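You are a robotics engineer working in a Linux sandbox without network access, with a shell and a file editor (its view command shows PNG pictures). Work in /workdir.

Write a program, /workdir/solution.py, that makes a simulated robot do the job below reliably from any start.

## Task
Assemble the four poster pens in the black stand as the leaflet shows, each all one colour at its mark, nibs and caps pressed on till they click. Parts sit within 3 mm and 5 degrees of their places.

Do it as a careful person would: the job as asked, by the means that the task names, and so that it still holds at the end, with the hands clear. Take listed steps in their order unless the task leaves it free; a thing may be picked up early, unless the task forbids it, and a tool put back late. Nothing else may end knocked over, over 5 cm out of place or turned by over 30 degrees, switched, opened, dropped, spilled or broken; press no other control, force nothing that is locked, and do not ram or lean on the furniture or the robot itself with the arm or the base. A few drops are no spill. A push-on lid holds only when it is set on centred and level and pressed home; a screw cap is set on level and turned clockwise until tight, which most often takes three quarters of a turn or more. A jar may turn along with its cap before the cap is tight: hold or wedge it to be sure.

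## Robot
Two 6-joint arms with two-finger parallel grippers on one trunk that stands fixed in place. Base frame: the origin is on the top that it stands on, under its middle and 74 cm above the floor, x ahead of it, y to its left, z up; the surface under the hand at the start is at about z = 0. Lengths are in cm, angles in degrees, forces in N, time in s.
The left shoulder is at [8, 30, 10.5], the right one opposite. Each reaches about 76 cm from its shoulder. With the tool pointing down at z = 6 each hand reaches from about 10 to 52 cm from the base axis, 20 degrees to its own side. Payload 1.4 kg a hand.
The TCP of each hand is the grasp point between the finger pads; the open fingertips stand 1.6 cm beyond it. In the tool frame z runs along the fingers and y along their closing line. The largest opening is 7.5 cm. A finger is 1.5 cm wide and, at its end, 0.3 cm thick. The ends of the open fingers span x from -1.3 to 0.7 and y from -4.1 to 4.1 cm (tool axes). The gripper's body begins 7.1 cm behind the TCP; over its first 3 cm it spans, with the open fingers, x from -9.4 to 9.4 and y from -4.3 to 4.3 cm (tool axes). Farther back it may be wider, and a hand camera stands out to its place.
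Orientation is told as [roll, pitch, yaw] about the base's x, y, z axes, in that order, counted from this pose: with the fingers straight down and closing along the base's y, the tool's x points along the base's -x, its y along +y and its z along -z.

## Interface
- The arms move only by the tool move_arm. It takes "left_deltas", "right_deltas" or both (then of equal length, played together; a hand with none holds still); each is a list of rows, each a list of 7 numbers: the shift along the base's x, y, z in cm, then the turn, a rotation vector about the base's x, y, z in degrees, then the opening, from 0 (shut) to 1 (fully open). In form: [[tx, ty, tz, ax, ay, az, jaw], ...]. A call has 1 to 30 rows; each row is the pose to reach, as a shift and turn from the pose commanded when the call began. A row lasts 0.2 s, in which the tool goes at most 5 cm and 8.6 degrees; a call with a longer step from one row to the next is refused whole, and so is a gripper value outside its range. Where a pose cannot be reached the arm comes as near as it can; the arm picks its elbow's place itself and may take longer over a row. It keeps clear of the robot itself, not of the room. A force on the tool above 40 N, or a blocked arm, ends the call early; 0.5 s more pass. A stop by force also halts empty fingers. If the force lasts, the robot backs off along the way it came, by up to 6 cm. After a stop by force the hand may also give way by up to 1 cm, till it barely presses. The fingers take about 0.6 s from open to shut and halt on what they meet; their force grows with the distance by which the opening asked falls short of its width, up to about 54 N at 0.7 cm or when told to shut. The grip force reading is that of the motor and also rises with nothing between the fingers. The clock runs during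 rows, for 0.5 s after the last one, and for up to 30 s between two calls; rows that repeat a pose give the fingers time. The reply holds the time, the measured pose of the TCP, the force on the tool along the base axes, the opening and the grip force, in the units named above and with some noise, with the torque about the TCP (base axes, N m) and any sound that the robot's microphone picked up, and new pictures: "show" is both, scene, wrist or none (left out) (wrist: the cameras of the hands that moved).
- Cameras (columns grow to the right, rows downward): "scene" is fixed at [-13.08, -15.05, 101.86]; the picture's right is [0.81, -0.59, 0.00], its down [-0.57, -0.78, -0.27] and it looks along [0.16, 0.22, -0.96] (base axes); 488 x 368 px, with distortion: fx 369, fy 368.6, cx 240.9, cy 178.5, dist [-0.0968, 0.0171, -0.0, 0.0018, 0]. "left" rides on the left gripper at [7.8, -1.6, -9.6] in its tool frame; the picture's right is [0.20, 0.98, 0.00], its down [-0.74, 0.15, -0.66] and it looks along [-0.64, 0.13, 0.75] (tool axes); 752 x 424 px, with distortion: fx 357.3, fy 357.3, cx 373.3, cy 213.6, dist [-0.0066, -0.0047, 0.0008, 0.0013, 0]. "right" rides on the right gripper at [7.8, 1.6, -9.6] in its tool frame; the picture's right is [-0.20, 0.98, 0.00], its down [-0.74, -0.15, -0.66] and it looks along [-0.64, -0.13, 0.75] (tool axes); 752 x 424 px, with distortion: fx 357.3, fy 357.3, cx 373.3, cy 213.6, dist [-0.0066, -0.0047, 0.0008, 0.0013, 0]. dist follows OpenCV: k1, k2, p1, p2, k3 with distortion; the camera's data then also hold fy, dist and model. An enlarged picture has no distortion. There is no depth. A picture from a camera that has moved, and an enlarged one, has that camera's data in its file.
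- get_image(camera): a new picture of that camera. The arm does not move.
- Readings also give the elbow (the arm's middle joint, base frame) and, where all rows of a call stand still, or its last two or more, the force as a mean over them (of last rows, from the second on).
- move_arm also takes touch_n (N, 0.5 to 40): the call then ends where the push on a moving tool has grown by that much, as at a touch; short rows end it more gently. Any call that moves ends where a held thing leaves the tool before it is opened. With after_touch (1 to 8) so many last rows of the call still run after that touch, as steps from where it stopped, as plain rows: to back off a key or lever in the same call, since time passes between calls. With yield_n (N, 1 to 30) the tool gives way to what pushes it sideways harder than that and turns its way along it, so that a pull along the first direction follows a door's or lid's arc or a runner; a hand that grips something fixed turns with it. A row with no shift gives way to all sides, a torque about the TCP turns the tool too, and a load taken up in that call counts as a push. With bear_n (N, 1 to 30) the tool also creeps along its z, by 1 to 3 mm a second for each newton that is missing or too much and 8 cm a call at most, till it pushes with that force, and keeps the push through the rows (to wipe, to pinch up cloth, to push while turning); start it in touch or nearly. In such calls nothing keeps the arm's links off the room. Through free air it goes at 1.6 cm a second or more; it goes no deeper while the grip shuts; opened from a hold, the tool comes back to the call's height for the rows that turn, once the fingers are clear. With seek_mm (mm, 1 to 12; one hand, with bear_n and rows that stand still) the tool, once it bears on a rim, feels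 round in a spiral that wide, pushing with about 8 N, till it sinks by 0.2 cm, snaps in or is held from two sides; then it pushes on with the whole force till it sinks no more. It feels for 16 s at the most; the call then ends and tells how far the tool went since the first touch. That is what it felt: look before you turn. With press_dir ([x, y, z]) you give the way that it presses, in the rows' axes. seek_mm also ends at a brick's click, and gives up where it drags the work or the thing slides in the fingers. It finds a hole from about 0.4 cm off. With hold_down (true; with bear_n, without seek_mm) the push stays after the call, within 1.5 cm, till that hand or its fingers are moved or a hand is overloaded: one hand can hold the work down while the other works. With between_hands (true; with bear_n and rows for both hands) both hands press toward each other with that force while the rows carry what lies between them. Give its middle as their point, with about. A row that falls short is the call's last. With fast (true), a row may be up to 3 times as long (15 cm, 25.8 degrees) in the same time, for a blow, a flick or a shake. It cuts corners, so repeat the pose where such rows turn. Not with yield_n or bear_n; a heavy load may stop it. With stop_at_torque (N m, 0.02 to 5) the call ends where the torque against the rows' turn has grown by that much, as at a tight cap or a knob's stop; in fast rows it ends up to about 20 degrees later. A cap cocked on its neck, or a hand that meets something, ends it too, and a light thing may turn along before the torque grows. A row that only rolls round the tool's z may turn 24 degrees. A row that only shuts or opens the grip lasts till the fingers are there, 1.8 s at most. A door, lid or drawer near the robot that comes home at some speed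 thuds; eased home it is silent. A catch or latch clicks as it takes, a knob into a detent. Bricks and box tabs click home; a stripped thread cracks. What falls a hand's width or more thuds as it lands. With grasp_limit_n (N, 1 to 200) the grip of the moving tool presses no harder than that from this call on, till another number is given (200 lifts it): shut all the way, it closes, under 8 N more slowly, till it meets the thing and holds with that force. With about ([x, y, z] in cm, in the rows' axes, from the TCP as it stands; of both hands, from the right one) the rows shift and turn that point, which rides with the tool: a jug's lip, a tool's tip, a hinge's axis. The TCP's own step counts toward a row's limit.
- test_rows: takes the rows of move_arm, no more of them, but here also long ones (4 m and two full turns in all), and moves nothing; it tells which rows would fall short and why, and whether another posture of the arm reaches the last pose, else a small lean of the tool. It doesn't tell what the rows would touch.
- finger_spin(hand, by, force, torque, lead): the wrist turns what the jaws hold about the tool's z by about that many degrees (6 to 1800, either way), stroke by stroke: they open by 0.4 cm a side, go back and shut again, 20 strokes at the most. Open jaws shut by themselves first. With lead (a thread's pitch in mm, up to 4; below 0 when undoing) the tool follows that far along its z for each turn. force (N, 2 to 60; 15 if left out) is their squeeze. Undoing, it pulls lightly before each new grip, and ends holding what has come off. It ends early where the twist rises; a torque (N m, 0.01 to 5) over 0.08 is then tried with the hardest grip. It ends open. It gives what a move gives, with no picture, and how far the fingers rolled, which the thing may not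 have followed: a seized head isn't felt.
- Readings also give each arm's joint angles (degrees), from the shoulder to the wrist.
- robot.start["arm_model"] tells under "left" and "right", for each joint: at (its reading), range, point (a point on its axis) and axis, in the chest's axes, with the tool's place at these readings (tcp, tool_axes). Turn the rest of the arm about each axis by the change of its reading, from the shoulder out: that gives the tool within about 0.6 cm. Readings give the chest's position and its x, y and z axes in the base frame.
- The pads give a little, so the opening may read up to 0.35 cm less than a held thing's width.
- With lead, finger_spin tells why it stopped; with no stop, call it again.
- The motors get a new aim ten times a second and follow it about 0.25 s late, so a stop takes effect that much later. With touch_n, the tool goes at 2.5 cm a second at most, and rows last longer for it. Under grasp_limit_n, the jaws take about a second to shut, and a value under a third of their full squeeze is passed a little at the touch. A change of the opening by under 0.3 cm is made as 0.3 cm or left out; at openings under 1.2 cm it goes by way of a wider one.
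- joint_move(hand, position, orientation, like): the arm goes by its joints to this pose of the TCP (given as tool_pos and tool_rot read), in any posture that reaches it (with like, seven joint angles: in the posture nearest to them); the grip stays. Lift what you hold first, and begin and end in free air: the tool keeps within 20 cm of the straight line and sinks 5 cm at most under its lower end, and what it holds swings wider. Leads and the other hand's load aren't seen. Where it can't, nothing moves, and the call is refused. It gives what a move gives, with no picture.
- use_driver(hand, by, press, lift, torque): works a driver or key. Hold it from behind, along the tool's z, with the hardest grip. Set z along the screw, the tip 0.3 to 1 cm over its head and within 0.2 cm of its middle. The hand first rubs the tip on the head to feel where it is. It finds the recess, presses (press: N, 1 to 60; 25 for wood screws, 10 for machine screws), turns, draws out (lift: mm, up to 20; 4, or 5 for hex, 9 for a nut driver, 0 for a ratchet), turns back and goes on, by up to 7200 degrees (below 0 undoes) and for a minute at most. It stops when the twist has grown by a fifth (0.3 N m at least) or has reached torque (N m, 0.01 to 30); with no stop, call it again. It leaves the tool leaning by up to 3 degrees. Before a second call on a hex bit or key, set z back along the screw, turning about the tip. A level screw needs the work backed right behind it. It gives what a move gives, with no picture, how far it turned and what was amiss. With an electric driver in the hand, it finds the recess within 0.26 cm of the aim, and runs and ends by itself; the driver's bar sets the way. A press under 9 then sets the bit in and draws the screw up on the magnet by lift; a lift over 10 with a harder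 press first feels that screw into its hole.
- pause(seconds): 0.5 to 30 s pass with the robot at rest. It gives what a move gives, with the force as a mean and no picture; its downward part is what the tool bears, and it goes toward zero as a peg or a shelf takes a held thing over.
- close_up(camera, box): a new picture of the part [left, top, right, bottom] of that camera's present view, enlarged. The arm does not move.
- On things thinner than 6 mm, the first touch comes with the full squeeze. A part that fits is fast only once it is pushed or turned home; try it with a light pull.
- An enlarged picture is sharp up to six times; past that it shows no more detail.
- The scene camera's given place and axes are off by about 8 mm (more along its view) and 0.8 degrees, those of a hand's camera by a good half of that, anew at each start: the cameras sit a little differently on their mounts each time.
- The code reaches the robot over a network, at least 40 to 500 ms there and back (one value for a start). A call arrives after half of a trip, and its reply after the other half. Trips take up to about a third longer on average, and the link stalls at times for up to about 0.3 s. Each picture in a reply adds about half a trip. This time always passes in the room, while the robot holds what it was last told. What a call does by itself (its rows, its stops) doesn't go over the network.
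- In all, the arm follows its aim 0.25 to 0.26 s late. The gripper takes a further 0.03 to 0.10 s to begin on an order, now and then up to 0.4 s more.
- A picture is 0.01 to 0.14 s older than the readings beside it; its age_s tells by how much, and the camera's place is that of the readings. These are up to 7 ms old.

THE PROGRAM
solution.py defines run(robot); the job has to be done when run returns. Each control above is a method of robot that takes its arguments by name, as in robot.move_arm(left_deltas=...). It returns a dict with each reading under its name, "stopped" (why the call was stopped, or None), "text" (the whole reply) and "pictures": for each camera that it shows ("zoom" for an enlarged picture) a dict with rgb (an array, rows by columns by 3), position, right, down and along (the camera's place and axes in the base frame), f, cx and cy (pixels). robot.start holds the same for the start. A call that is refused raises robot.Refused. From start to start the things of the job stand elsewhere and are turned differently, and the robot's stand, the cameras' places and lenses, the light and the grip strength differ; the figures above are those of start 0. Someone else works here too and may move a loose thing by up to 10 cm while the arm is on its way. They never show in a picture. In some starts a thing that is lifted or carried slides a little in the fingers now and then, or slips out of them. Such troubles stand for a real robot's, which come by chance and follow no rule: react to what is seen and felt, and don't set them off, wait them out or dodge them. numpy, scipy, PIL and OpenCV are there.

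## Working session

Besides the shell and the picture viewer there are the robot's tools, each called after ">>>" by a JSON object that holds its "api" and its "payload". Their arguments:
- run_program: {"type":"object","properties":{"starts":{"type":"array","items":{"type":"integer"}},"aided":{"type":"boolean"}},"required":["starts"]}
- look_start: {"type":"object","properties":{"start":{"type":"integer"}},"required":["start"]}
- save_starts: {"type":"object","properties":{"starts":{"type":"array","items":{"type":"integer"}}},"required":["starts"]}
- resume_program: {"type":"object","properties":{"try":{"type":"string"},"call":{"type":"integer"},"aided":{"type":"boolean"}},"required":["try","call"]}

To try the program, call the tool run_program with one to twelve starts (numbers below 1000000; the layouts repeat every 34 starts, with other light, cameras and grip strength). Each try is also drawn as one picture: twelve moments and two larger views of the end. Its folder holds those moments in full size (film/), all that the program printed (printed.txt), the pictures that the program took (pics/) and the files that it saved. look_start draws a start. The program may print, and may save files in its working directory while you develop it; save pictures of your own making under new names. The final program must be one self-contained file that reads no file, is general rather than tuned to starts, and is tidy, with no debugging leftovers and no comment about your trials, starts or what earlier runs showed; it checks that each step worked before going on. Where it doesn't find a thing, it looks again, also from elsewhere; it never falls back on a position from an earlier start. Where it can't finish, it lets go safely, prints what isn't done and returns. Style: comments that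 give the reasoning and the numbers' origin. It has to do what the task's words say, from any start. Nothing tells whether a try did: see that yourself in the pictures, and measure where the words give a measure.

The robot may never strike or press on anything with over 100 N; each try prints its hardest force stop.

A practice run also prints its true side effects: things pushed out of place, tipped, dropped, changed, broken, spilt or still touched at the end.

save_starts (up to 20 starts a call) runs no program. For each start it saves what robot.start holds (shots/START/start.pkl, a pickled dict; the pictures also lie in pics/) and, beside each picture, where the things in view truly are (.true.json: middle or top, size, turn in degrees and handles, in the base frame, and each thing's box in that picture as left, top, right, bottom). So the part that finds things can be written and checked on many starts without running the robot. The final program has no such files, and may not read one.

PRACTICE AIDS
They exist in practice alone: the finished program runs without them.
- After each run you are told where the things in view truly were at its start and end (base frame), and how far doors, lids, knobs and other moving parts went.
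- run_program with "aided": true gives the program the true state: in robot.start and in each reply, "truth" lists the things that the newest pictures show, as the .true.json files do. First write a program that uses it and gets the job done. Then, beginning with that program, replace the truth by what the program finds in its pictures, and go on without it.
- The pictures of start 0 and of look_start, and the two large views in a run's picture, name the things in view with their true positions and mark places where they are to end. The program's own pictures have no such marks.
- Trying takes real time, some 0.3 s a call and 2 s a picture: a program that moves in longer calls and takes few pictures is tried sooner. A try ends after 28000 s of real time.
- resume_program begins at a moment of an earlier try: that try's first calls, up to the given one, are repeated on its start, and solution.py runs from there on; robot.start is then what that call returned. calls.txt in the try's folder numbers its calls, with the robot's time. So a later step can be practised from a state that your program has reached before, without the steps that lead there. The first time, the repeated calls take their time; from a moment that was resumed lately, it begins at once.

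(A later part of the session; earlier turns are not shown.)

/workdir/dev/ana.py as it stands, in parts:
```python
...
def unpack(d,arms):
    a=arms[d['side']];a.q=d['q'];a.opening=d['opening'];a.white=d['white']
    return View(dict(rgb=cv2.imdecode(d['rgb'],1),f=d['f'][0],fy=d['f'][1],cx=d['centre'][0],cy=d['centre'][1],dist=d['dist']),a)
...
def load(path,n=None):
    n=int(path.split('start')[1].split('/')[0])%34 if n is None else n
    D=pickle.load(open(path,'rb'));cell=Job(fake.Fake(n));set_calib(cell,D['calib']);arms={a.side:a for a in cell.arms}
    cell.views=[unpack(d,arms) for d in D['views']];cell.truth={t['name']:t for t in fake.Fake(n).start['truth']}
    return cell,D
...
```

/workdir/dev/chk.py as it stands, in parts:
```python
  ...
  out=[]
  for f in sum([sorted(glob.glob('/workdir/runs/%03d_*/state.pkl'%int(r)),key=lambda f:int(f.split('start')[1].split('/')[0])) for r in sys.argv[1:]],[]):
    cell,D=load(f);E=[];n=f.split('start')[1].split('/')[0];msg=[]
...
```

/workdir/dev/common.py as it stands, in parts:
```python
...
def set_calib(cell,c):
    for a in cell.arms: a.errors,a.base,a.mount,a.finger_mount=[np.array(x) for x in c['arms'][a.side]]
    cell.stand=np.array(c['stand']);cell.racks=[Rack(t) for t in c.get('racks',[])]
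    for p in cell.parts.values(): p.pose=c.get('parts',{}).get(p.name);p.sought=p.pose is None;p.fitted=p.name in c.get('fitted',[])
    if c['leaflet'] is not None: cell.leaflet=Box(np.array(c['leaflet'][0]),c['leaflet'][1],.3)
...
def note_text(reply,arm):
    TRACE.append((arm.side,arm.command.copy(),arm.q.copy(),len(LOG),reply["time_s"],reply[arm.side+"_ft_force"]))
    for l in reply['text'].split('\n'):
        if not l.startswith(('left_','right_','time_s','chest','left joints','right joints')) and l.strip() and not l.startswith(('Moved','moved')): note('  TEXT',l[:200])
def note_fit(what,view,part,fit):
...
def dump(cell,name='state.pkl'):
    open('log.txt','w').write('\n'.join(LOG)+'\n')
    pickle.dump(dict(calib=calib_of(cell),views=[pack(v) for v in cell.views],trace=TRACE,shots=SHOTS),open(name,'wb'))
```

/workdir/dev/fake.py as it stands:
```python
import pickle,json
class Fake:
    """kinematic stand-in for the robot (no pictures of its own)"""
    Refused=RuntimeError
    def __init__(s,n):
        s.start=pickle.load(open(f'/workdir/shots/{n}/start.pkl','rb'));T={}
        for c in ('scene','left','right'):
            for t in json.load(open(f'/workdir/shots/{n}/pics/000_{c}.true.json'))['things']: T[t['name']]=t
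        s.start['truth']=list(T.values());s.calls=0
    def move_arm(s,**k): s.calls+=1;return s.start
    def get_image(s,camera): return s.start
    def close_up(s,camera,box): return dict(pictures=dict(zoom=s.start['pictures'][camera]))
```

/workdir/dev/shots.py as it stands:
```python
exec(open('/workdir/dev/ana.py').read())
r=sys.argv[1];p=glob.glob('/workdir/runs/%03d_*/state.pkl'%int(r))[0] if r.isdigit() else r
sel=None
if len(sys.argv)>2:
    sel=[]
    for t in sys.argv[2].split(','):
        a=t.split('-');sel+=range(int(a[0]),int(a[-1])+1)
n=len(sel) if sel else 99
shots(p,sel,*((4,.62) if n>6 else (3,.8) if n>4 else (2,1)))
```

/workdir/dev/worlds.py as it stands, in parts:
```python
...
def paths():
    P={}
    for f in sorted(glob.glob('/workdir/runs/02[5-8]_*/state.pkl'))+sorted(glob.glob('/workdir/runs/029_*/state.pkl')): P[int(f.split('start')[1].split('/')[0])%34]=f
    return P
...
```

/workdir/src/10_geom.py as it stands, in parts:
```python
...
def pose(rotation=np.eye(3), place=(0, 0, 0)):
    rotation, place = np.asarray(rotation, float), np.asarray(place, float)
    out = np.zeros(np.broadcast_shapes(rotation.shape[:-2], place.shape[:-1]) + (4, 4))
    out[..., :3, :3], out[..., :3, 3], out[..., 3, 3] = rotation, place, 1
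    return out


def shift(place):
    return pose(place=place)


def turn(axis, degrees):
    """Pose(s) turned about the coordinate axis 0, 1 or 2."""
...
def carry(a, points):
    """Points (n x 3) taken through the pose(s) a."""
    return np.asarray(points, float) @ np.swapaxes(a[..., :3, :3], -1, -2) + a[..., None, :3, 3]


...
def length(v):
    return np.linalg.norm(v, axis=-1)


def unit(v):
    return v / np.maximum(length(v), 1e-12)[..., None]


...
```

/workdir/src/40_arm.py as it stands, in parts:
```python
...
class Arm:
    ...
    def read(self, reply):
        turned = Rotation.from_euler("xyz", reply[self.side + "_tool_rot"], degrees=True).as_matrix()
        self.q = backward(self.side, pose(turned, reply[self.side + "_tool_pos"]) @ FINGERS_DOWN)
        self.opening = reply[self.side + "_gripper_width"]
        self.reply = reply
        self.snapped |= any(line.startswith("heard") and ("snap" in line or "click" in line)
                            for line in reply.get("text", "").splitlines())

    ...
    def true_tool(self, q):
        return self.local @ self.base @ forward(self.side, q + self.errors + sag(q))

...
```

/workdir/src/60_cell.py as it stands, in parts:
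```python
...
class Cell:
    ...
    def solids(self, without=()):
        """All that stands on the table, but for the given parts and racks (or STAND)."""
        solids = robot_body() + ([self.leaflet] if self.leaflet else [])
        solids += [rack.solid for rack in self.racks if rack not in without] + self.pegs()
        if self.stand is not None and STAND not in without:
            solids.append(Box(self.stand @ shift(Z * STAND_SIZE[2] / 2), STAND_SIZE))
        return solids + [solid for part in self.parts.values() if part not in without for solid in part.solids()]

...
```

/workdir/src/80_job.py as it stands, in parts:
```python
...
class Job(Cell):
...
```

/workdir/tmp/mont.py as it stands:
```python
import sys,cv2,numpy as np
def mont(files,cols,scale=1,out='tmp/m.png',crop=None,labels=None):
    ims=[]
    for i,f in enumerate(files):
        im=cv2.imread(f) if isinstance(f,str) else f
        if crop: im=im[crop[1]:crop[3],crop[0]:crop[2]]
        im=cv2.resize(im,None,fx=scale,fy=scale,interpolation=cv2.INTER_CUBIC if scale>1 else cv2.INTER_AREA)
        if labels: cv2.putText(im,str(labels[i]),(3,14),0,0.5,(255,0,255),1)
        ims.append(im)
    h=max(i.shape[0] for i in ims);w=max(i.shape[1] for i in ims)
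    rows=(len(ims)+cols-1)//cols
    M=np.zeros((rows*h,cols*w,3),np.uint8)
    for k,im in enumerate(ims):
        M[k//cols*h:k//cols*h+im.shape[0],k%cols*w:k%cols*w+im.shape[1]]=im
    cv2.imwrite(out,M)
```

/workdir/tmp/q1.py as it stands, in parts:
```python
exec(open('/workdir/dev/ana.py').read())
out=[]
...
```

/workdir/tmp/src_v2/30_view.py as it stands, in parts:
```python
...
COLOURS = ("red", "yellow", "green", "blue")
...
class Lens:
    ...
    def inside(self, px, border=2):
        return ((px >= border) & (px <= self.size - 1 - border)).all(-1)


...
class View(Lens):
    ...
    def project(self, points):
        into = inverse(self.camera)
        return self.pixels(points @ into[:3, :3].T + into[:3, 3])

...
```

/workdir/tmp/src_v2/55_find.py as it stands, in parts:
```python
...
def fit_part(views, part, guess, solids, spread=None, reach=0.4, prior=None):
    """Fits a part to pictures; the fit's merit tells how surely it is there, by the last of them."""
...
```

```bash
cd /workdir; cat > dev/tr.sh <<'E'
#!/bin/bash
# troubles with the plan before them
for d in "$@"; do echo "== $d"; grep -n "^plan\|TROUBLE\|STOP\|^put down\|^lost\|moved \[\|NO WAY\|^blocked" $d/log.txt | grep -v ":   moved" | cut -c1-130 | awk '{ n=$0; sub(/^[0-9]+:/,"",n); if (n ~ /^plan/) {p=$0; b=0} else if (n ~ /^blocked/) {b++; if (b==3) {print p " BLOCKED3"; }} else { if (p!="") print p; p=""; print $0 } }' | sed 's/ *\[[^]]*\]$//'; done
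E
chmod +x dev/tr.sh; dev/tr.sh runs/029_start{35,48,45,60}
```

```text
== runs/029_start35
376:plan green nib  left lean 67 open 2.66 cost 3.67 5.24
377:put down green nib [23.52 52.28  1.06] [-0.99  0.   -0.16] 6.07
379:plan green nib  left lean 67 open 2.66 cost 3.67 5.23 [1.75 0.   2.02] BLOCKED3
379:plan green nib  left lean 67 open 2.66 cost 3.67 5.23
426:TROUBLE the green nib does not go in
467:TROUBLE the green nib does not go in
471:plan green nib  left lean 79 open 2.66 cost 3.68 7.40
472:put down green nib [23.25 51.27  1.06] [-0.86  0.49 -0.16] 6.0
484:plan blue nib  right lean 79 open 2.66 cost 3.41 4.65
485:put down blue nib [ 22.51 -31.97   1.06] [-0.49  0.86 -0.16] 5.2
== runs/029_start48
395:plan red nib  None None
396:put down red nib [ 20.49 -32.12   1.06] [ 0.49  0.86 -0.16] 6.37
461:plan yellow nib  right lean 73 open 2.66 cost 3.39 4.83
462:put down yellow nib [ 21.5  -28.34   1.06] [-0.   -0.99 -0.16] 5.37
464:plan yellow nib  right lean 73 open 2.66 cost 3.39 4.83 [1.84 0.   1.72] BLOCKED3
464:plan yellow nib  right lean 73 open 2.66 cost 3.39 4.83
512:TROUBLE the yellow nib does not go in
627:plan red cap  None None
628:put down red cap [29.   49.63  0.98] [-0. -1.  0.] 6.44
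676:plan green cap rough right lean 130 open 3.25 cost 1.06 1.36
687:TROUBLE there is no room to put the green cap down
688:TROUBLE there is no room to put the green cap down
689:TROUBLE there is no room to put the green cap down
690:TROUBLE there is no room to put the green cap down
691:TROUBLE there is no room to put the green cap down
== runs/029_start45
325:plan yellow nib  left lean 25 open 2.66 cost 2.25 2.27
332:TROUBLE the fingers missed the yellow nib
334:plan blue nib  left lean 19 open 2.66 cost 2.21 2.23
341:TROUBLE the fingers missed the blue nib
344:plan red nib rough right lean 180 open 4.50 cost 6.09 6.39
352:STOP [] stopped in row 3 (right hand): the force on the tool passed its limit at 40 N (the readings are from after the stop); 
353:TROUBLE the right arm was stopped
385:plan green nib  left lean -59 open 2.66 cost 4.77 5.71
386:put down green nib [ 28.51 -32.16   1.06] [-0.49  0.86 -0.16] 5.81
406:plan green nib  right lean 73 open 2.66 cost 3.50 4.83 [1.84 0.   1.72] BLOCKED3
639:plan yellow nib  left lean 25 open 2.66 cost 2.28 2.29
658:TROUBLE the fingers missed the yellow nib
667:plan blue nib  left lean 19 open 2.66 cost 2.23 2.24
686:TROUBLE the fingers missed the blue nib
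696:plan red nib rough right lean 180 open 4.35 cost 9.07 9.37
716:STOP [] stopped in row 3 (right hand): the force on the tool passed its limit at 42 N (the readings are from after the stop); 
717:TROUBLE the right arm was stopped
722:plan yellow nib  left lean 19 open 2.66 cost 1.99 2.64
744:TROUBLE the fingers missed the yellow nib
856:plan red nib  None None
857:put down red nib [ 28.51 -32.16   1.06] [-0.49  0.86 -0.16] 5.46
876:plan red nib  right lean 79 open 2.66 cost 3.41 4.60 [1.86 0.   1.53] BLOCKED3
1176:plan red cap  left lean 31 open 3.25 cost 1.10 1.60
1247:STOP ["left hand out of reach, approached as far as the arm can: row 2 (row 2: the arm would meet the robot's body; short by 
1252:TROUBLE the left arm cannot reach
1257:plan blue cap  left lean 25 open 3.25 cost 1.14 1.31
1267:TROUBLE the blue cap needs another grip
1268:plan yellow cap  right lean 79 open 2.65 cost 4.88 6.53
1349:TROUBLE the yellow cap is not in its place
1353:stand moved
1460:plan red cap  left lean 25 open 3.25 cost 0.92 0.92
1493:STOP ["left hand out of reach, approached as far as the arm can: row 2 (row 2: the arm would meet the robot's body; short by 
1503:TROUBLE the red cap did not snap
1534:TROUBLE the yellow cap is nowhere to be seen
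1535:plan blue cap  left lean -53 open 3.25 cost 3.61 4.21
1544:TROUBLE the blue cap needs another grip
1545:plan red cap  left lean 31 open 3.25 cost 1.28 1.28
1623:TROUBLE the yellow cap is nowhere to be seen
1690:plan blue cap  left lean 19 open 3.25 cost 0.48 0.78
1770:TROUBLE the yellow cap is nowhere to be seen
1800:TROUBLE the yellow cap is nowhere to be seen
1841:TROUBLE the yellow cap is nowhere to be seen
1884:TROUBLE the yellow cap is nowhere to be seen
1930:TROUBLE the yellow cap is nowhere to be seen
== runs/029_start60
130:plan red barrel  left lean 13 open 3.10 cost 0.24 0.25
139:STOP [] stopped in row 3 (left hand): the held thing left the tool; the commanded pose is now the measured one [ 12.46 -30.97 
140:TROUBLE the left arm was stopped
141:lost red barrel
142:plan yellow barrel  left lean 13 open 3.10 cost 0.24 0.34 [1.02 0.   8.4 ] BLOCKED3
480:plan green nib  left lean -59 open 2.66 cost 4.73 7.51
481:put down green nib [21.99  7.19  1.06] [ 0.49 -0.86 -0.16] 8.2
483:plan green nib  right lean 79 open 2.66 cost 5.43 7.04 [1.86 0.   1.53] BLOCKED3
```

```bash
cd /workdir && for d in runs/029_*; do echo $d $(stat -c %y $d/survey.pkl $d/state.pkl | cut -c12-19) $(ls $d/pics | wc -l); done; sed -n '325,353p' runs/029_start45/log.txt | cut -c1-200
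```

```text
runs/029_start34 05:59:45 06:21:00 370
runs/029_start35 05:59:09 06:31:52 392
runs/029_start45 05:59:42 06:49:45 1022
runs/029_start48 06:00:37 06:23:25 382
runs/029_start53 06:01:28 06:23:28 404
runs/029_start60 05:59:45 06:25:31 394
plan yellow nib  left lean 25 open 2.66 cost 2.25 2.27 [1.   0.   2.76]
anchor rack f1.00 n105 [ 0.05  0.11  0.27 -0.08 -0.47  0.01]
inspect #43 yellow nib m0.96 f0.99 n156 [16.6  -8.96  0.67] tilt 0.4
   rested [ 0.07  0.01 -0.07]
pick lean 25 open 2.66 cost 2.79
   miss (-1 14 -1) (-3 14 -15) (-2 -6 -4) (-3 5 -5)
grip 1.66 27.2 [-0.   -0.05  0.25]
TROUBLE the fingers missed the yellow nib
   miss (-2 -14 41) (2 -1 7) (1 0 -5) (-1 1 6)
plan blue nib  left lean 19 open 2.66 cost 2.21 2.23 [ 0.74 -0.    2.84]
anchor rack f1.00 n58 [ 0.11  0.21  0.29 -0.13 -0.33  0.09]
inspect #44 blue nib m0.89 f0.93 n156 [ 16.77 -13.93   0.68] tilt 0.3
   rested [-0.02 -0.06 -0.07]
pick lean 19 open 2.66 cost 2.26
   miss (-9 19 -14) (-2 -3 20) (4 1 -22) (3 6 -17) (-1 2 10)
grip 1.66 27.2 [-0.02 -0.08  0.29]
TROUBLE the fingers missed the blue nib
   miss (1 -22 61) (0 3 -7) (6 3 2) (-7 -8 2)
plan red nib  None None
plan red nib rough right lean 180 open 4.50 cost 6.09 6.39 [ 0.3  -2.05  1.35]
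anchor rack f1.00 n42 [ 0.13  0.24  0.12  0.01 -0.04  0.06]
inspect #45 red nib m0.88 f0.93 n127 [ 14.7  -22.32   1.03] tilt 98.6
   rested [0.   0.01 0.02]
pick lean 180 open 4.35 cost 7.67
   miss (-8 1 -15) (-13 -5 -113) (10 -2 -88)
  TEXT stops so far: 1, the hardest at 40 N
  TEXT stopped in row 3 (right hand): the force on the tool passed its limit at 40 N (the readings are from after the stop); the commanded pose is now the measured one
STOP [] stopped in row 3 (right hand): the force on the tool passed its limit at 40 N (the readings are from after the stop); the commanded pose is now the measured one [  8.15 -15.01 149.48  57.1    
TROUBLE the right arm was stopped
```

```bash
cd /workdir && sed -n '379,412p' runs/029_start35/log.txt | cut -c1-170; echo; sed -n '1268,1349p' runs/029_start45/log.txt | grep -v "^   miss\|rested\|contrast\|blocked" | cut -c1-150 | tail -32
```

```text
plan green nib  left lean 67 open 2.66 cost 3.67 5.23 [1.75 0.   2.02]
anchor rack f0.95 n75 [-0.41  0.13  0.4  -0.    0.25  0.05]
inspect #51 green nib m0.83 f0.94 n158 [23.33 52.66  0.81] tilt 100.1
   rested [0.02 0.01 0.29]
pick lean 73 open 2.66 cost 4.20
   miss (-2 -13 -13) (2 5 -12) (-4 -5 0)
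grip 1.26 32.6 [-0.04 -0.05  0.14]
   miss (4 21 35) (-2 -9 -4) (4 5 5)
anchor stand f0.00 n0 [-0.  0.  0.  0.  0.  0.]
target #52 green barrel m0.04 f0.97 n89 [23.83  9.53  1.1 ] tilt 0.4
   moved [-0.13  0.08  0.01  0.14  0.52  0.  ]
held #52 green nib m0.75 f0.87 n141 [24.26  9.81 12.27] tilt 1.2
   moved in hand [ 0.12  0.04 -0.04  0.23  0.53  0.  ] off [0.39 0.23 2.77]
   miss (17 -2 -5) (5 0 2) (-1 3 4)
target #53 green barrel m0.90 f0.94 n147 [23.79  9.4   1.18] tilt 0.2
   moved [-0.04 -0.13  0.08  0.28 -0.06  0.  ]
held #53 green nib m0.75 f0.88 n130 [23.88  9.57 10.61] tilt 0.1
   moved in hand [-0.02 -0.   -0.01  0.09  0.1   0.  ] off [0.06 0.16 1.03]
   miss (-13 -4 6) (5 4 -2) (7 1 -21) (-1 14 -40) (12 23 -38)
blocked
   miss (7 -11 5) (-18 2 -23) (0 -4 -6) (-1 -2 -5) (8 2 -1) (6 7 -21) (8 18 -38) (8 20 -35)
blocked
   miss (1 1 -1) (-3 -15 -5) (-6 -11 4) (-3 -10 -2) (8 3 -1) (4 15 -21) (7 18 -39) (6 21 -35)
blocked
   miss (0 -9 0) (-18 -7 -21) (13 -4 6)
target #54 green barrel m0.91 f0.95 n147 [23.89  9.45  1.14] tilt 0.3
   moved [ 0.1   0.05 -0.03 -0.06  0.07 -0.  ]
held #54 green nib m0.73 f0.86 n135 [23.69  9.43 10.67] tilt 0.3
   moved in hand [ 0.01  0.01  0.    0.03 -0.03  0.  ] off [-0.24 -0.03  1.13]
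   miss (7 3 15) (5 4 -5) (-1 5 -28) (-5 10 -25)
blocked
   miss (0 -9 -4) (9 -10 -2) (-5 -3 -2) (-3 -2 0) (-2 0 -4) (-2 9 -26) (6 15 -22) (4 27 -41) (1 24 -36)
blocked
   miss (-1 -19 13) (-15 -9 -11) (1 -5 5) (7 3 -2) (5 5 -6) (-2 6 -26) (-7 23 -24) (-7 21 -42) (4 26 -38)

   moved in hand [ 0.76 -0.05  0.22 -0.65 -5.82 -0.06] off [1.01 1.15 5.72]
  TEXT stops so far: 2, the hardest at 42 N
  TEXT stops so far: 2, the hardest at 42 N
  TEXT stops so far: 2, the hardest at 42 N
  TEXT stops so far: 2, the hardest at 42 N
target #82 yellow nib m0.69 f0.78 n120 [15.47 14.49  9.57] tilt 0.5
   moved [-0.04 -0.03 -0.02  0.08  0.11 -0.  ]
held #82 yellow cap m0.64 f0.67 n92 [15.47 14.45 14.21] tilt 0.1
   moved in hand [-0.02  0.01 -0.01  0.02  0.27  0.  ] off [-0.03 -0.04  3.56]
  TEXT stops so far: 2, the hardest at 42 N
  TEXT stops so far: 2, the hardest at 42 N
  TEXT stops so far: 2, the hardest at 42 N
  TEXT stops so far: 2, the hardest at 42 N
  TEXT stops so far: 2, the hardest at 42 N
  TEXT stops so far: 2, the hardest at 42 N
in [0.01 0.32 2.14] [-0.2, -1.6, 1.3]
  TEXT stops so far: 2, the hardest at 42 N
  TEXT stops so far: 2, the hardest at 42 N
  TEXT stops so far: 2, the hardest at 42 N
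anchor stand f0.00 n0 [-0.  0.  0.  0.  0.  0.]
check #83 yellow cap m0.56 f0.58 n136 [15.49 14.1  11.44] tilt 2.2
   off [-0.01 -0.39  0.79]
  TEXT stops so far: 2, the hardest at 42 N
anchor stand f0.91 n137 [-0.08 -0.03 -0.01  1.01  0.04  0.01]
check #84 yellow cap m0.12 f0.15 n232 [15.94 13.61 13.8 ] tilt 3.7
   off [ 0.44 -0.88  3.14]
  TEXT stops so far: 2, the hardest at 42 N
  TEXT stops so far: 2, the hardest at 42 N
anchor stand f0.72 n142 [ 0.05 -0.02  0.06  0.33 -0.05 -0.01]
check #85 yellow cap m0.42 f0.52 n228 [15.62 14.23 10.84] tilt 2.4
   off [ 0.12 -0.26  0.19]
TROUBLE the yellow cap is not in its place
```

```bash
cd /workdir && sed -i "s/if not l.startswith(('left_',/if not l.startswith(('stops so','left_',/" dev/common.py && cat > dev/blk.py <<'E'
import sys,glob,re,collections
R=collections.defaultdict(list)
for r in sys.argv[1:]:
  for f in sorted(glob.glob('/workdir/runs/%03d_*/log.txt'%int(r))):
    L=open(f).read().split('\n');name=None;b=0;last=[]
    for i,l in enumerate(L):
        if l.startswith('plan'): name=l.split()[2];side=l.split()[3][0]
        if l.startswith('pick'): lean=int(l.split()[2]);b=0;last=[]
        if l.startswith('held'): name=l.split()[3]
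        if l=='blocked':
            b+=1;m=re.findall(r'\((.*?)\)',''.join(x for x in L[i-8:i] if x.startswith('   miss')))
        if l.startswith('in [') or 'does not go in' in l:
            R[name,'steep' if abs(lean)<36 else 'flat+' if lean>0 else 'flat-'].append(str(b)+('X' if 'does' in l else ''));b=0
for k in sorted(R): print(k,' '.join(R[k]))
E
python3 dev/blk.py 29; python3 dev/shots.py runs/029_start35/state.pkl 51-54
```

```text
('barrel', 'steep') 0 0 0 0 0 0 0 0 0 0 0 0 2 0 0 0 0 0 0 0 5 0 0 0
('cap', 'flat+') 0 0 0 0 0 0 0 0 0 0 0 0
('cap', 'flat-') 0 0
('cap', 'steep') 0 0 0 0 0 0 0 0 0
('core', 'steep') 0 0 1 0 0 0 0 0 0 0 0 0 0 0 0 0 1 0 0 0 0 0 0 0
('nib', 'flat+') 7 6 1 9X 9X 0 0 7 7 2 9X 2 7 0 5
('nib', 'flat-') 0
('nib', 'steep') 0 0 0 0 0 0 0 0 0 0 0
```

View /workdir/tmp/a.png

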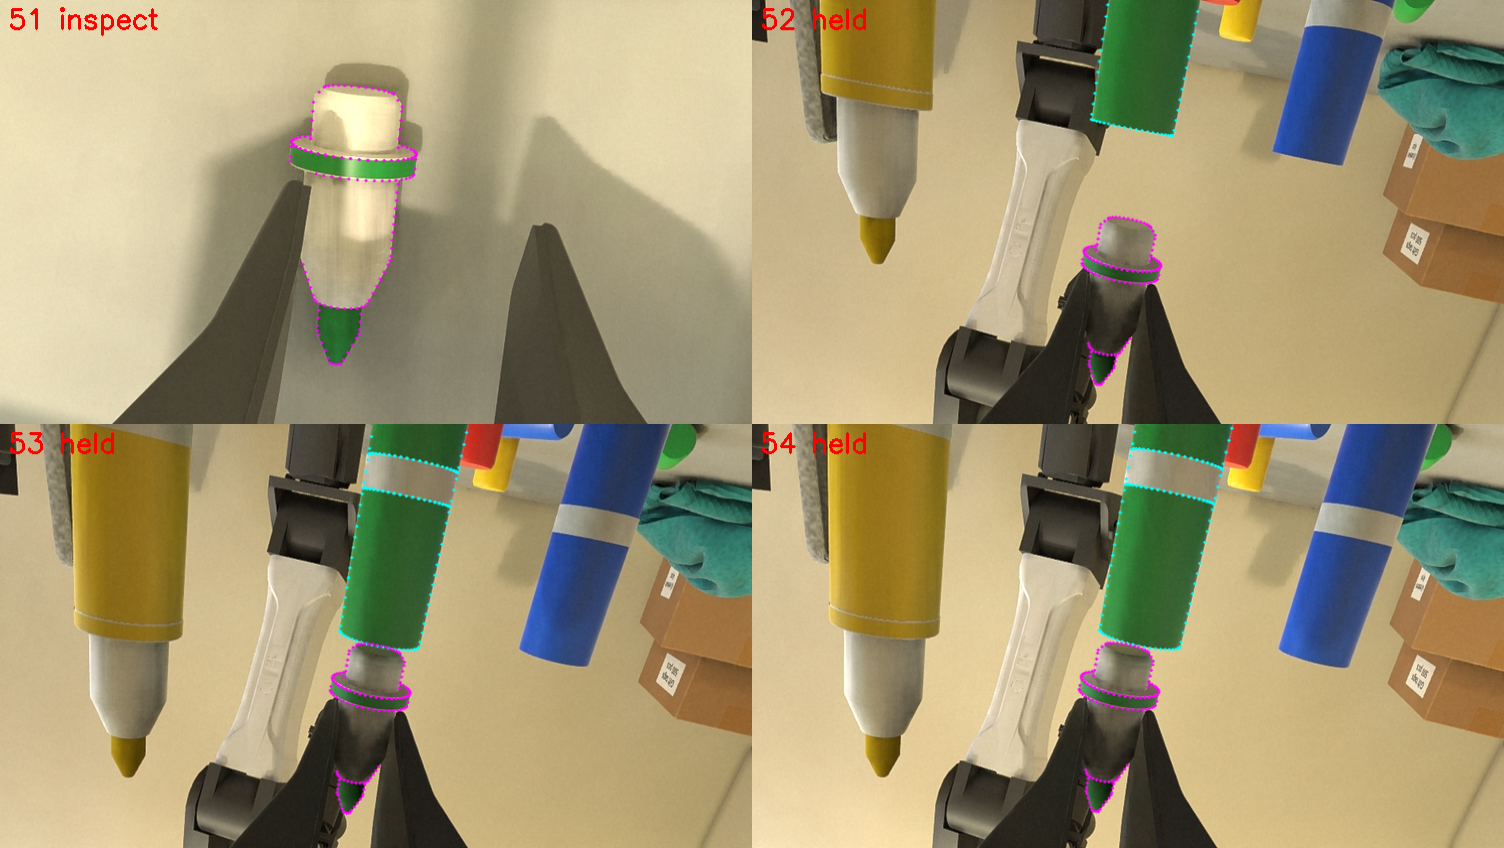

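```bash
cd /workdir && cat > tmp/q2.py <<'E'
exec(open('/workdir/dev/ana.py').read())
import re
for f in sorted(glob.glob('/workdir/runs/%03d_*/state.pkl'%int(sys.argv[1]))):
    D=pickle.load(open(f,'rb'));L=open(f.replace('state.pkl','log.txt')).read().split('\n');cell=Job(fake.Fake(0));set_calib(cell,D['calib']);A={a.side:a for a in cell.arms}
    b=0;lean=0;mv=[]
    for i,l in enumerate(L):
        if l.startswith('pick'): lean=int(l.split()[2]);b=0;mv=[];th=[]
        if l.startswith('held'): name=l.split()[3];k=int(l.split()[1][1:])
        if l.startswith('   moved in hand'): mv.append(np.array(re.findall(r'\[(.*?)\]',l)[0].split(),float)[:3])
        if l=='blocked': b+=1
        if (l.startswith('in [') or 'does not go in' in l):
          if name=='nib' and lean>36:
            d,local,fits=D['shots'][k];T=A[d['side']].true_tool(d['q']);fw=unit(T[:3,2]*[1,1,0]);sd=np.cross(Z,fw)
            off=carry(turn(2,137*b),[.07*np.sqrt(max(b-1,0))*X])[0]
            ms=re.findall(r'\((.*?)\)',''.join(x for x in L[i-4:i] if x.startswith('   miss')))[-5:];ms=np.array([m.split() for m in ms],float)
            print(f[-13:-10],d['side'][0],lean,b,'X' if 'does' in l else ' ','fwd %.2f side %.2f'%(off@fw,off@sd),'inhand',np.sum(mv,0).round(2),'miss f',(ms@fw).round().astype(int),'z',ms[:,2].astype(int))
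          b=0
E
python3 tmp/q2.py 29
```

```text
t34 r 85 7   fwd -0.15 side 0.09 inhand [ 0.24 -0.02 -0.03] miss f [-4 -1  9  0 -8] z [-2 12  0 -8  1]
t34 l 73 6   fwd -0.15 side -0.03 inhand [-0.04  0.02 -0.05] miss f [-4 -7  1 -8] z [-6  0 -2 -2]
t35 r 85 1   fwd 0.00 side 0.00 inhand [-0.08 -0.03  0.04] miss f [-8 -2 12 -7  2] z [ -5 -14  22  -2   4]
t35 l 73 9 X fwd -0.02 side -0.20 inhand [ 0.1   0.04 -0.05] miss f [ -4 -10 -20 -25  24] z [-25 -23 -42 -37   7]
t35 l 73 9 X fwd -0.02 side -0.20 inhand [ 0.11  0.04 -0.05] miss f [-14 -19 -13 -21  10] z [-24 -23 -41 -34  -9]
t35 r 79 0   fwd 0.00 side 0.00 inhand [ 0.04 -0.05  0.06] miss f [-6 12  3  9] z [ 5  2 -2 16]
t35 l 73 0   fwd 0.00 side 0.00 inhand [ 0.16  0.05 -0.01] miss f [3 2 1 4] z [-5 -6  5  2]
t45 r 79 7   fwd -0.17 side 0.03 inhand [ 0.01 -0.01 -0.01] miss f [3 2] z [-2  6]
t45 r 79 7   fwd -0.15 side 0.09 inhand [ 0.03 -0.01 -0.02] miss f [4 0] z [-15   3]
t48 r 91 2   fwd -0.07 side -0.02 inhand [ 0.02 -0.07 -0.02] miss f [ -6   5   4  -2 -14] z [ -9   0   5   7 -20]
t48 r 73 9 X fwd 0.15 side 0.13 inhand [ 0.05 -0.06  0.  ] miss f [ -5  -6 -15 -16 -10] z [-25 -23 -43 -41 -13]
t48 r 73 2   fwd -0.07 side 0.02 inhand [ 0.12 -0.06  0.02] miss f [-3  4  2  0  2] z [6 4 8 1 1]
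t53 r 91 7   fwd -0.16 side 0.06 inhand [-0.04 -0.03 -0.06] miss f [1 3 3 1 0] z [ 20  11 -13  -8  -3]
t60 r 91 0   fwd 0.00 side 0.00 inhand [-0.02 -0.01 -0.05] miss f [ 4  6  3 -5] z [-1 -1 13 -1]
t60 r 79 5   fwd -0.08 side -0.11 inhand [ 0.06 -0.01 -0.25] miss f [ 2 -3  1  2  4] z [13 12 -7  2 -8]
```

```bash
cd /workdir && cat > tmp/q3.py <<'E'
exec(open('/workdir/dev/ana.py').read())
R=[];items=[]
for f in sorted(glob.glob('/workdir/runs/029_*/state.pkl')):
    cell,D=load(f);A={a.side:a for a in cell.arms};parts={p.name:p for p in cell.parts.values()}
    for k,(d,local,fits) in enumerate(D['shots']):
        for what,name,rel in fits:
            if 'nib' not in name or what not in('check','target'): continue
            A[d['side']].local=local;v=unpack(d,A);nib=parts[name];bar=parts[name.replace('nib','barrel')];at=v.camera@rel
            hide=[s for w,n,r in fits if w=='held' for s in parts[n].solids(v.camera@r)]
            fn=fit_part([v],nib,at,hide+bar.solids(at@shift(-8.4*Z)),[.6,.6,.6,1,1],.15)
            fb=fit_part([v],bar,at@shift(-8.4*Z),hide+nib.solids(at),[.6,.6,.6,.3,.3],.15)
            eye=v.camera[:3,3];a=carry(fn.pose,[.8*Z])[0];b=carry(fb.pose,[9.2*Z])[0];s=unit(a-eye);h=unit(s*[1,1,0])
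            if fn.found>.7 and fb.found>.7 and fb.count>60:
                R.append((np.degrees(np.arcsin(-s[2])),(a-b)@h,(a-b)[2],length(a-eye),nib.colour,what=='check',(a-b)@np.cross(Z,h)));items.append((f,k,name,v,nib,bar,fn.pose,fb.pose,hide))
R=np.array(R);print(len(R))
for lo,hi in ((-40,-5),(-5,25),(25,45),(45,60),(60,90)):
    m=(R[:,0]>lo)&(R[:,0]<=hi)
    if m.any(): print(lo,hi,m.sum(),'fwd',np.percentile(R[m,1],[10,50,90]).round(2),'z',np.percentile(R[m,2],[10,50,90]).round(2),'side',np.percentile(R[m,6],[10,50,90]).round(2),'dist',R[m,3].mean().round(1))
print(R[R[:,0]<-5][:,[0,1,2,4,5]].T)
E
python3 tmp/q3.py
```

```text
1
45 60 1 fwd [-0.04 -0.04 -0.04] z [-0.03 -0.03 -0.03] side [-0.01 -0.01 -0.01] dist 17.1
[]
```

```bash
cd /workdir && sed -i 's/            if fn.found>.7 and/            if k%7==0: print(k,what,"%.2f %d %.2f %d"%(fn.found,fn.count,fb.found,fb.count),end=" | ")\n            if fn.found>.7 and/' tmp/q3.py && python3 tmp/q3.py; grep -h "^check.*nib" runs/029_start3[45]/log.txt | cut -c1-100
```

```text
56 check 0.86 129 1.00 30 | 70 target 0.89 140 1.00 11 | 77 target 0.88 142 0.92 12 | 49 check 0.92 153 1.00 48 | 70 check 0.90 127 0.93 30 | 77 target 0.90 147 1.00 10 | 70 check 0.88 153 0.95 39 | 77 target 0.87 137 1.00 11 | 77 target 0.29 17 0.00 0 | 84 target 0.78 129 1.00 3 | 63 check 0.88 155 0.97 38 | 77 target 0.94 64 0.00 0 | 84 target 0.83 126 1.00 24 | 1
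45 60 1 fwd [-0.04 -0.04 -0.04] z [-0.03 -0.03 -0.03] side [-0.01 -0.01 -0.01] dist 17.1
[]
check #46 yellow nib m0.69 f0.83 n262 [15.69  9.48  9.61] tilt 0.4
check #50 blue nib m0.77 f0.90 n268 [25.58 10.59  9.54] tilt 0.4
check #56 red nib m0.84 f0.90 n259 [10.64  9.15  9.73] tilt 0.3
check #58 red nib m0.76 f0.93 n275 [10.71  9.04  9.67] tilt 0.3
check #65 green nib m0.64 f0.85 n267 [20.57 10.02  9.53] tilt 0.9
check #67 green nib m0.64 f0.85 n272 [20.63 10.09  9.64] tilt 0.3
check #43 yellow nib m0.78 f0.81 n266 [20.05 12.88  9.54] tilt 0.4
check #47 red nib m0.65 f0.85 n265 [16.19 16.2   9.7 ] tilt 0.7
check #49 red nib m0.90 f0.92 n264 [16.3  16.07  9.55] tilt 0.1
check #64 blue nib m0.55 f0.81 n254 [27.71  6.48  9.66] tilt 1.0
check #66 blue nib m0.72 f0.83 n270 [27.68  6.31  9.49] tilt 0.7
check #70 green nib m0.75 f0.90 n257 [23.86  9.6   9.66] tilt 0.9
check #72 green nib m0.73 f0.90 n269 [23.95  9.67  9.66] tilt 0.4
```

```bash
cd /workdir && cat > tmp/q3.py <<'E'
exec(open('/workdir/dev/ana.py').read())
R=[];items=[]
for f in sorted(glob.glob('/workdir/runs/029_*/state.pkl')):
    cell,D=load(f);A={a.side:a for a in cell.arms};parts={p.name:p for p in cell.parts.values()}
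    for k,(d,local,fits) in enumerate(D['shots']):
        if not any(w in('held','check') and ('nib' in n or 'cap' in n) for w,n,r in fits): continue
        A[d['side']].local=local;v=unpack(d,A)
        for c in COLOURS:
            nib=parts[c+' nib'];bar=parts[c+' barrel'];at=bar.pose@shift(8.45*Z)
            if not v.inside(v.project(carry(at,[-3.3*Z,3.5*Z])),10).all(): continue
            hide=[s for w,n,r in fits if w=='held' for s in parts[n].solids(v.camera@r)]
            fn=fit_part([v],nib,at,hide+bar.solids(at@shift(-8.4*Z)),[.6,.6,.6,1,1],.4)
            if fn.found<.7 or fn.count<80: continue
            fb=fit_part([v],bar,fn.pose@shift(-8.4*Z),hide+nib.solids(fn.pose),[.6,.6,.6,.3,.3],.2)
            eye=v.camera[:3,3];a=carry(fn.pose,[.8*Z])[0];b=carry(fb.pose,[9.2*Z])[0];s=unit(a-eye);h=unit(s*[1,1,0])
            if fb.found>.7 and fb.count>50:
                R.append((np.degrees(np.arcsin(-s[2])),(a-b)@h,(a-b)[2],length(a-eye),nib.colour,fb.count,(a-b)@np.cross(Z,h)));items.append((f,k,c,fn.pose,fb.pose))
R=np.array(R);print(len(R));pickle.dump(items,open('/workdir/tmp/items.pkl','wb'))
for lo,hi in ((-40,-5),(-5,25),(25,45),(45,60),(60,90)):
    m=(R[:,0]>lo)&(R[:,0]<=hi)
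    if m.any(): print(lo,hi,m.sum(),'fwd',np.percentile(R[m,1],[10,50,90]).round(2),'z',np.percentile(R[m,2],[10,50,90]).round(2),'side',np.percentile(R[m,6],[10,50,90]).round(2),'dist',R[m,3].mean().round(1))
for c in range(4): print(c,R[(R[:,0]<25)&(R[:,4]==c),1].round(2))
E
python3 tmp/q3.py
```

```text
38
-40 -5 17 fwd [-0.27 -0.1   0.17] z [-0.06 -0.02  0.04] side [0.   0.01 0.03] dist 16.7
-5 25 3 fwd [-0.27 -0.26 -0.23] z [-0.04 -0.04  0.02] side [0.01 0.01 0.04] dist 19.3
25 45 16 fwd [-0.1  -0.03  0.11] z [-0.18 -0.03  0.04] side [-0.01  0.    0.01] dist 20.7
45 60 1 fwd [-0.02 -0.02 -0.02] z [-0.02 -0.02 -0.02] side [-0. -0. -0.] dist 18.3
60 90 1 fwd [-0.01 -0.01 -0.01] z [0.15 0.15 0.15] side [-0.01 -0.01 -0.01] dist 18.4
0 []
1 [ 0.    0.01  0.02 -0.09 -0.07]
2 [-0.23 -0.21 -0.22 -0.23 -0.29]
3 [ 0.17  0.17  0.17 -0.29 -0.27 -0.26 -0.25 -0.1  -0.26 -0.12]
```

```bash
cd /workdir && python3 dev/shots.py runs/029_start45/state.pkl 82-85; sed -n '1176,1267p' runs/029_start45/log.txt | grep -v "rested\|contrast\|stops so" | cut -c1-260 | tail -34 | head -28
```

```text
   miss (6 -9 6)
   miss (4 11 1)
target #78 red nib m0.81 f0.87 n139 [10.8  13.68  9.53] tilt 0.7
   moved [-0.06  0.02 -0.01 -0.09  0.01 -0.  ]
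held #78 red cap m0.68 f0.72 n61 [10.8  13.56 13.95] tilt 0.2
   moved in hand [ 0.02  0.01 -0.01 -0.06 -0.01  0.  ] off [ 0.03 -0.15  3.33]
   miss (-6 3 -3)
   miss (-2 -1 2)
   miss (2 -7 -4)
   miss (-2 3 5)
   miss (4 -9 -2)
   miss (-4 3 -1)
   miss (6 4 -1)
in [-0.06 -0.04  0.26] [0.5, 0.5, -0.1]
press 6 [-0.02  0.24 -0.02] [0.4, -0.3, 5.0]
press 9 [ 0.08  0.27 -0.16] [0.8, 0.0, 6.6]
press 12 [ 0.1   0.35 -0.19] [1.4, -0.4, 8.5]
press 15 [ 0.15  0.47 -0.23] [0.5, -0.9, 12.2]
press 18 [ 0.2   0.56 -0.25] [1.2, 0.4, 14.5]
press 21 [ 0.33  0.67 -0.31] [1.1, -0.1, 18.0]
press 24 [ 0.35  0.83 -0.5 ] [0.6, -0.1, 19.6]
  TEXT left hand out of reach, approached as far as the arm can: row 2 (row 2: the arm would meet the robot's body; short by 0.6 cm and 2.0 degrees)
STOP ["left hand out of reach, approached as far as the arm can: row 2 (row 2: the arm would meet the robot's body; short by 0.6 cm and 2.0 degrees)"] None [-73.71 -37.18 136.04  76.77   6.06  10.05]
   miss (26 -62 16)
TROUBLE the left arm cannot reach
   miss (4 -9 1)
   miss (10 -13 -4)
plan blue cap  left lean 25 open 3.25 cost 1.14 1.31 [1.12 0.   3.01]
```

View /workdir/tmp/a.png

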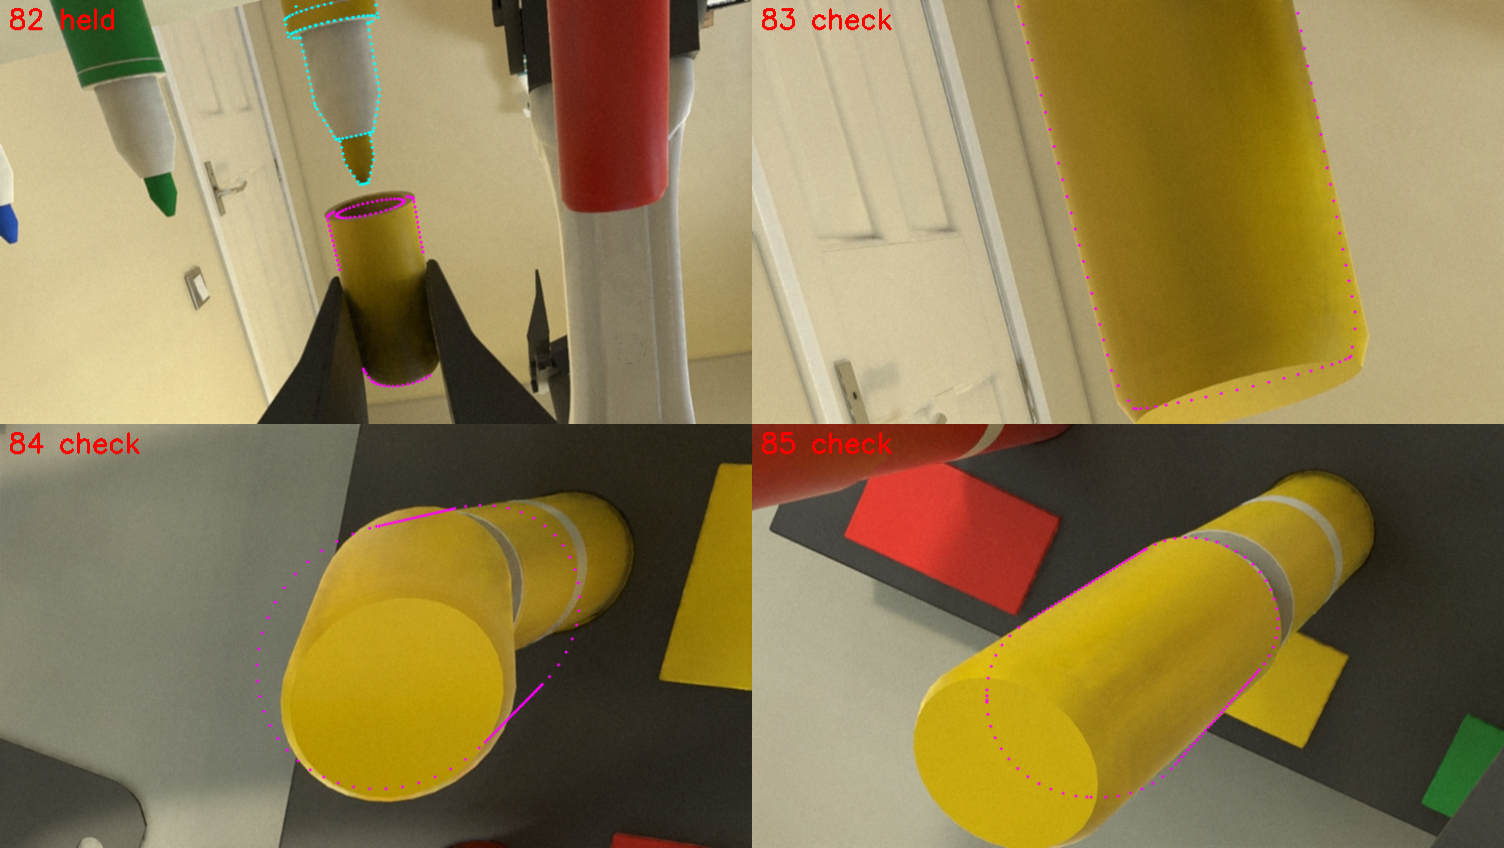

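```bash
cd /workdir && sed -n '1257,1267p;1535,1544p' runs/029_start45/log.txt | grep -v "stops so" | cut -c1-150; sed -n '130,175p' runs/029_start60/log.txt | grep -v "stops so" | cut -c1-170 | head -34
```

```text
plan blue cap  left lean 25 open 3.25 cost 1.14 1.31 [1.12 0.   3.01]
resync [ 0.28 -0.3   0.48 -0.24 -0.35 -0.48]
anchor rack f1.00 n54 [-0.19  0.09  0.3  -0.07 -0.37  0.26]
doubt #79 blue cap m0.06 f0.12 n119 [21.81 -9.45  1.3 ] tilt 0.3
inspect #79 blue cap m0.94 f0.95 n119 [ 27.55 -11.48   0.79] tilt 86.3
   rested [-0.24 -0.02  0.18]
   flip blue cap -1 0.88 0.95 0.86 0.94 0
TROUBLE the blue cap needs another grip
plan blue cap  left lean -53 open 3.25 cost 3.61 4.21 [-2.01 -0.    2.44]
anchor rack f1.00 n72 [-0.08  0.1   0.24 -0.13 -0.21  0.02]
inspect #95 blue cap m0.79 f0.81 n118 [ 27.2  -11.13   1.09] tilt 89.2
   rested [ 0.06 -0.2  -0.11]
   contrast 0.23
   flip blue cap -1 0.87 0.81 0.85 0.8 3.0
TROUBLE the blue cap needs another grip
plan red barrel  left lean 13 open 3.10 cost 0.24 0.25 [1.02 0.   8.4 ]
anchor rack f1.00 n49 [-0.   -0.    0.09  0.03  0.07  0.05]
inspect #14 red barrel m0.94 f0.96 n204 [21.54 33.06  0.59] tilt 0.1
   rested [-0.01 -0.01  0.02]
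pick lean 13 open 3.10 cost 0.54
   miss (5 3 -9) (6 -2 0) (-7 -4 -6)
grip 1.73 30.4 [-0.07 -0.03 -0.05]
   miss (-1 -9 27) (7 1 1)
  TEXT stopped in row 3 (left hand): the held thing left the tool; the commanded pose is now the measured one
STOP [] stopped in row 3 (left hand): the held thing left the tool; the commanded pose is now the measured one [ 12.46 -30.97 123.78  72.35   2.99  22.22]
TROUBLE the left arm was stopped
lost red barrel [20.8  32.55 13.05]
plan yellow barrel  left lean 13 open 3.10 cost 0.24 0.34 [1.02 0.   8.4 ]
resync [-0.11 -0.19  0.27  0.24  0.3   0.42]
anchor rack f0.89 n47 [ 0.02  0.08  0.08  0.01  0.01 -0.16]
inspect #15 yellow barrel m0.91 f0.92 n208 [21.46 43.03  0.68] tilt 0.4
   rested [ 0.06  0.01 -0.07]
pick lean 13 open 3.10 cost 0.61
   miss (-19 -14 -21) (2 -2 9) (1 1 -14) (4 -1 2)
grip 1.73 30.2 [-0.01  0.02  0.14]
   miss (3 5 19) (4 0 1) (-4 -1 3)
anchor stand f0.97 n176 [-0.   -0.01 -0.04 -0.05 -0.08  0.04]
anchor stand f0.97 n310 [-0.   -0.01  0.02 -0.02  0.02 -0.01]
held #16 yellow barrel m0.86 f0.89 n189 [20.05 15.42  5.65] tilt 0.9
   moved in hand [-0.04  0.03 -0.02  0.02  0.93 -0.  ] off [-0.04  0.05  4.65]
   miss (-4 4 -8) (4 -2 6) (6 -5 -2)
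anchor stand f0.98 n127 [-0.02  0.02  0.01 -0.02 -0.05  0.05]
held #17 yellow barrel m0.89 f0.91 n192 [20.   15.45  4.07] tilt 0.0
   moved in hand [-0.01  0.    0.   -0.01  0.02 -0.  ] off [-0.09  0.07  3.07]
   miss (-5 5 -7) (-2 2 5) (1 1 -13) (-1 0 -41) (0 1 -40)
blocked
   miss (3 -1 9) (-9 14 -29) (0 4 -1) (1 2 2) (-3 -2 2) (0 -4 -15) (-1 -3 -43) (-3 -1 -41)
blocked
   miss (-11 12 -14) (2 -1 -19) (1 -2 -2) (1 -2 -4) (2 -3 -3) (1 4 -13) (0 2 -40) (-12 10 -37)
```

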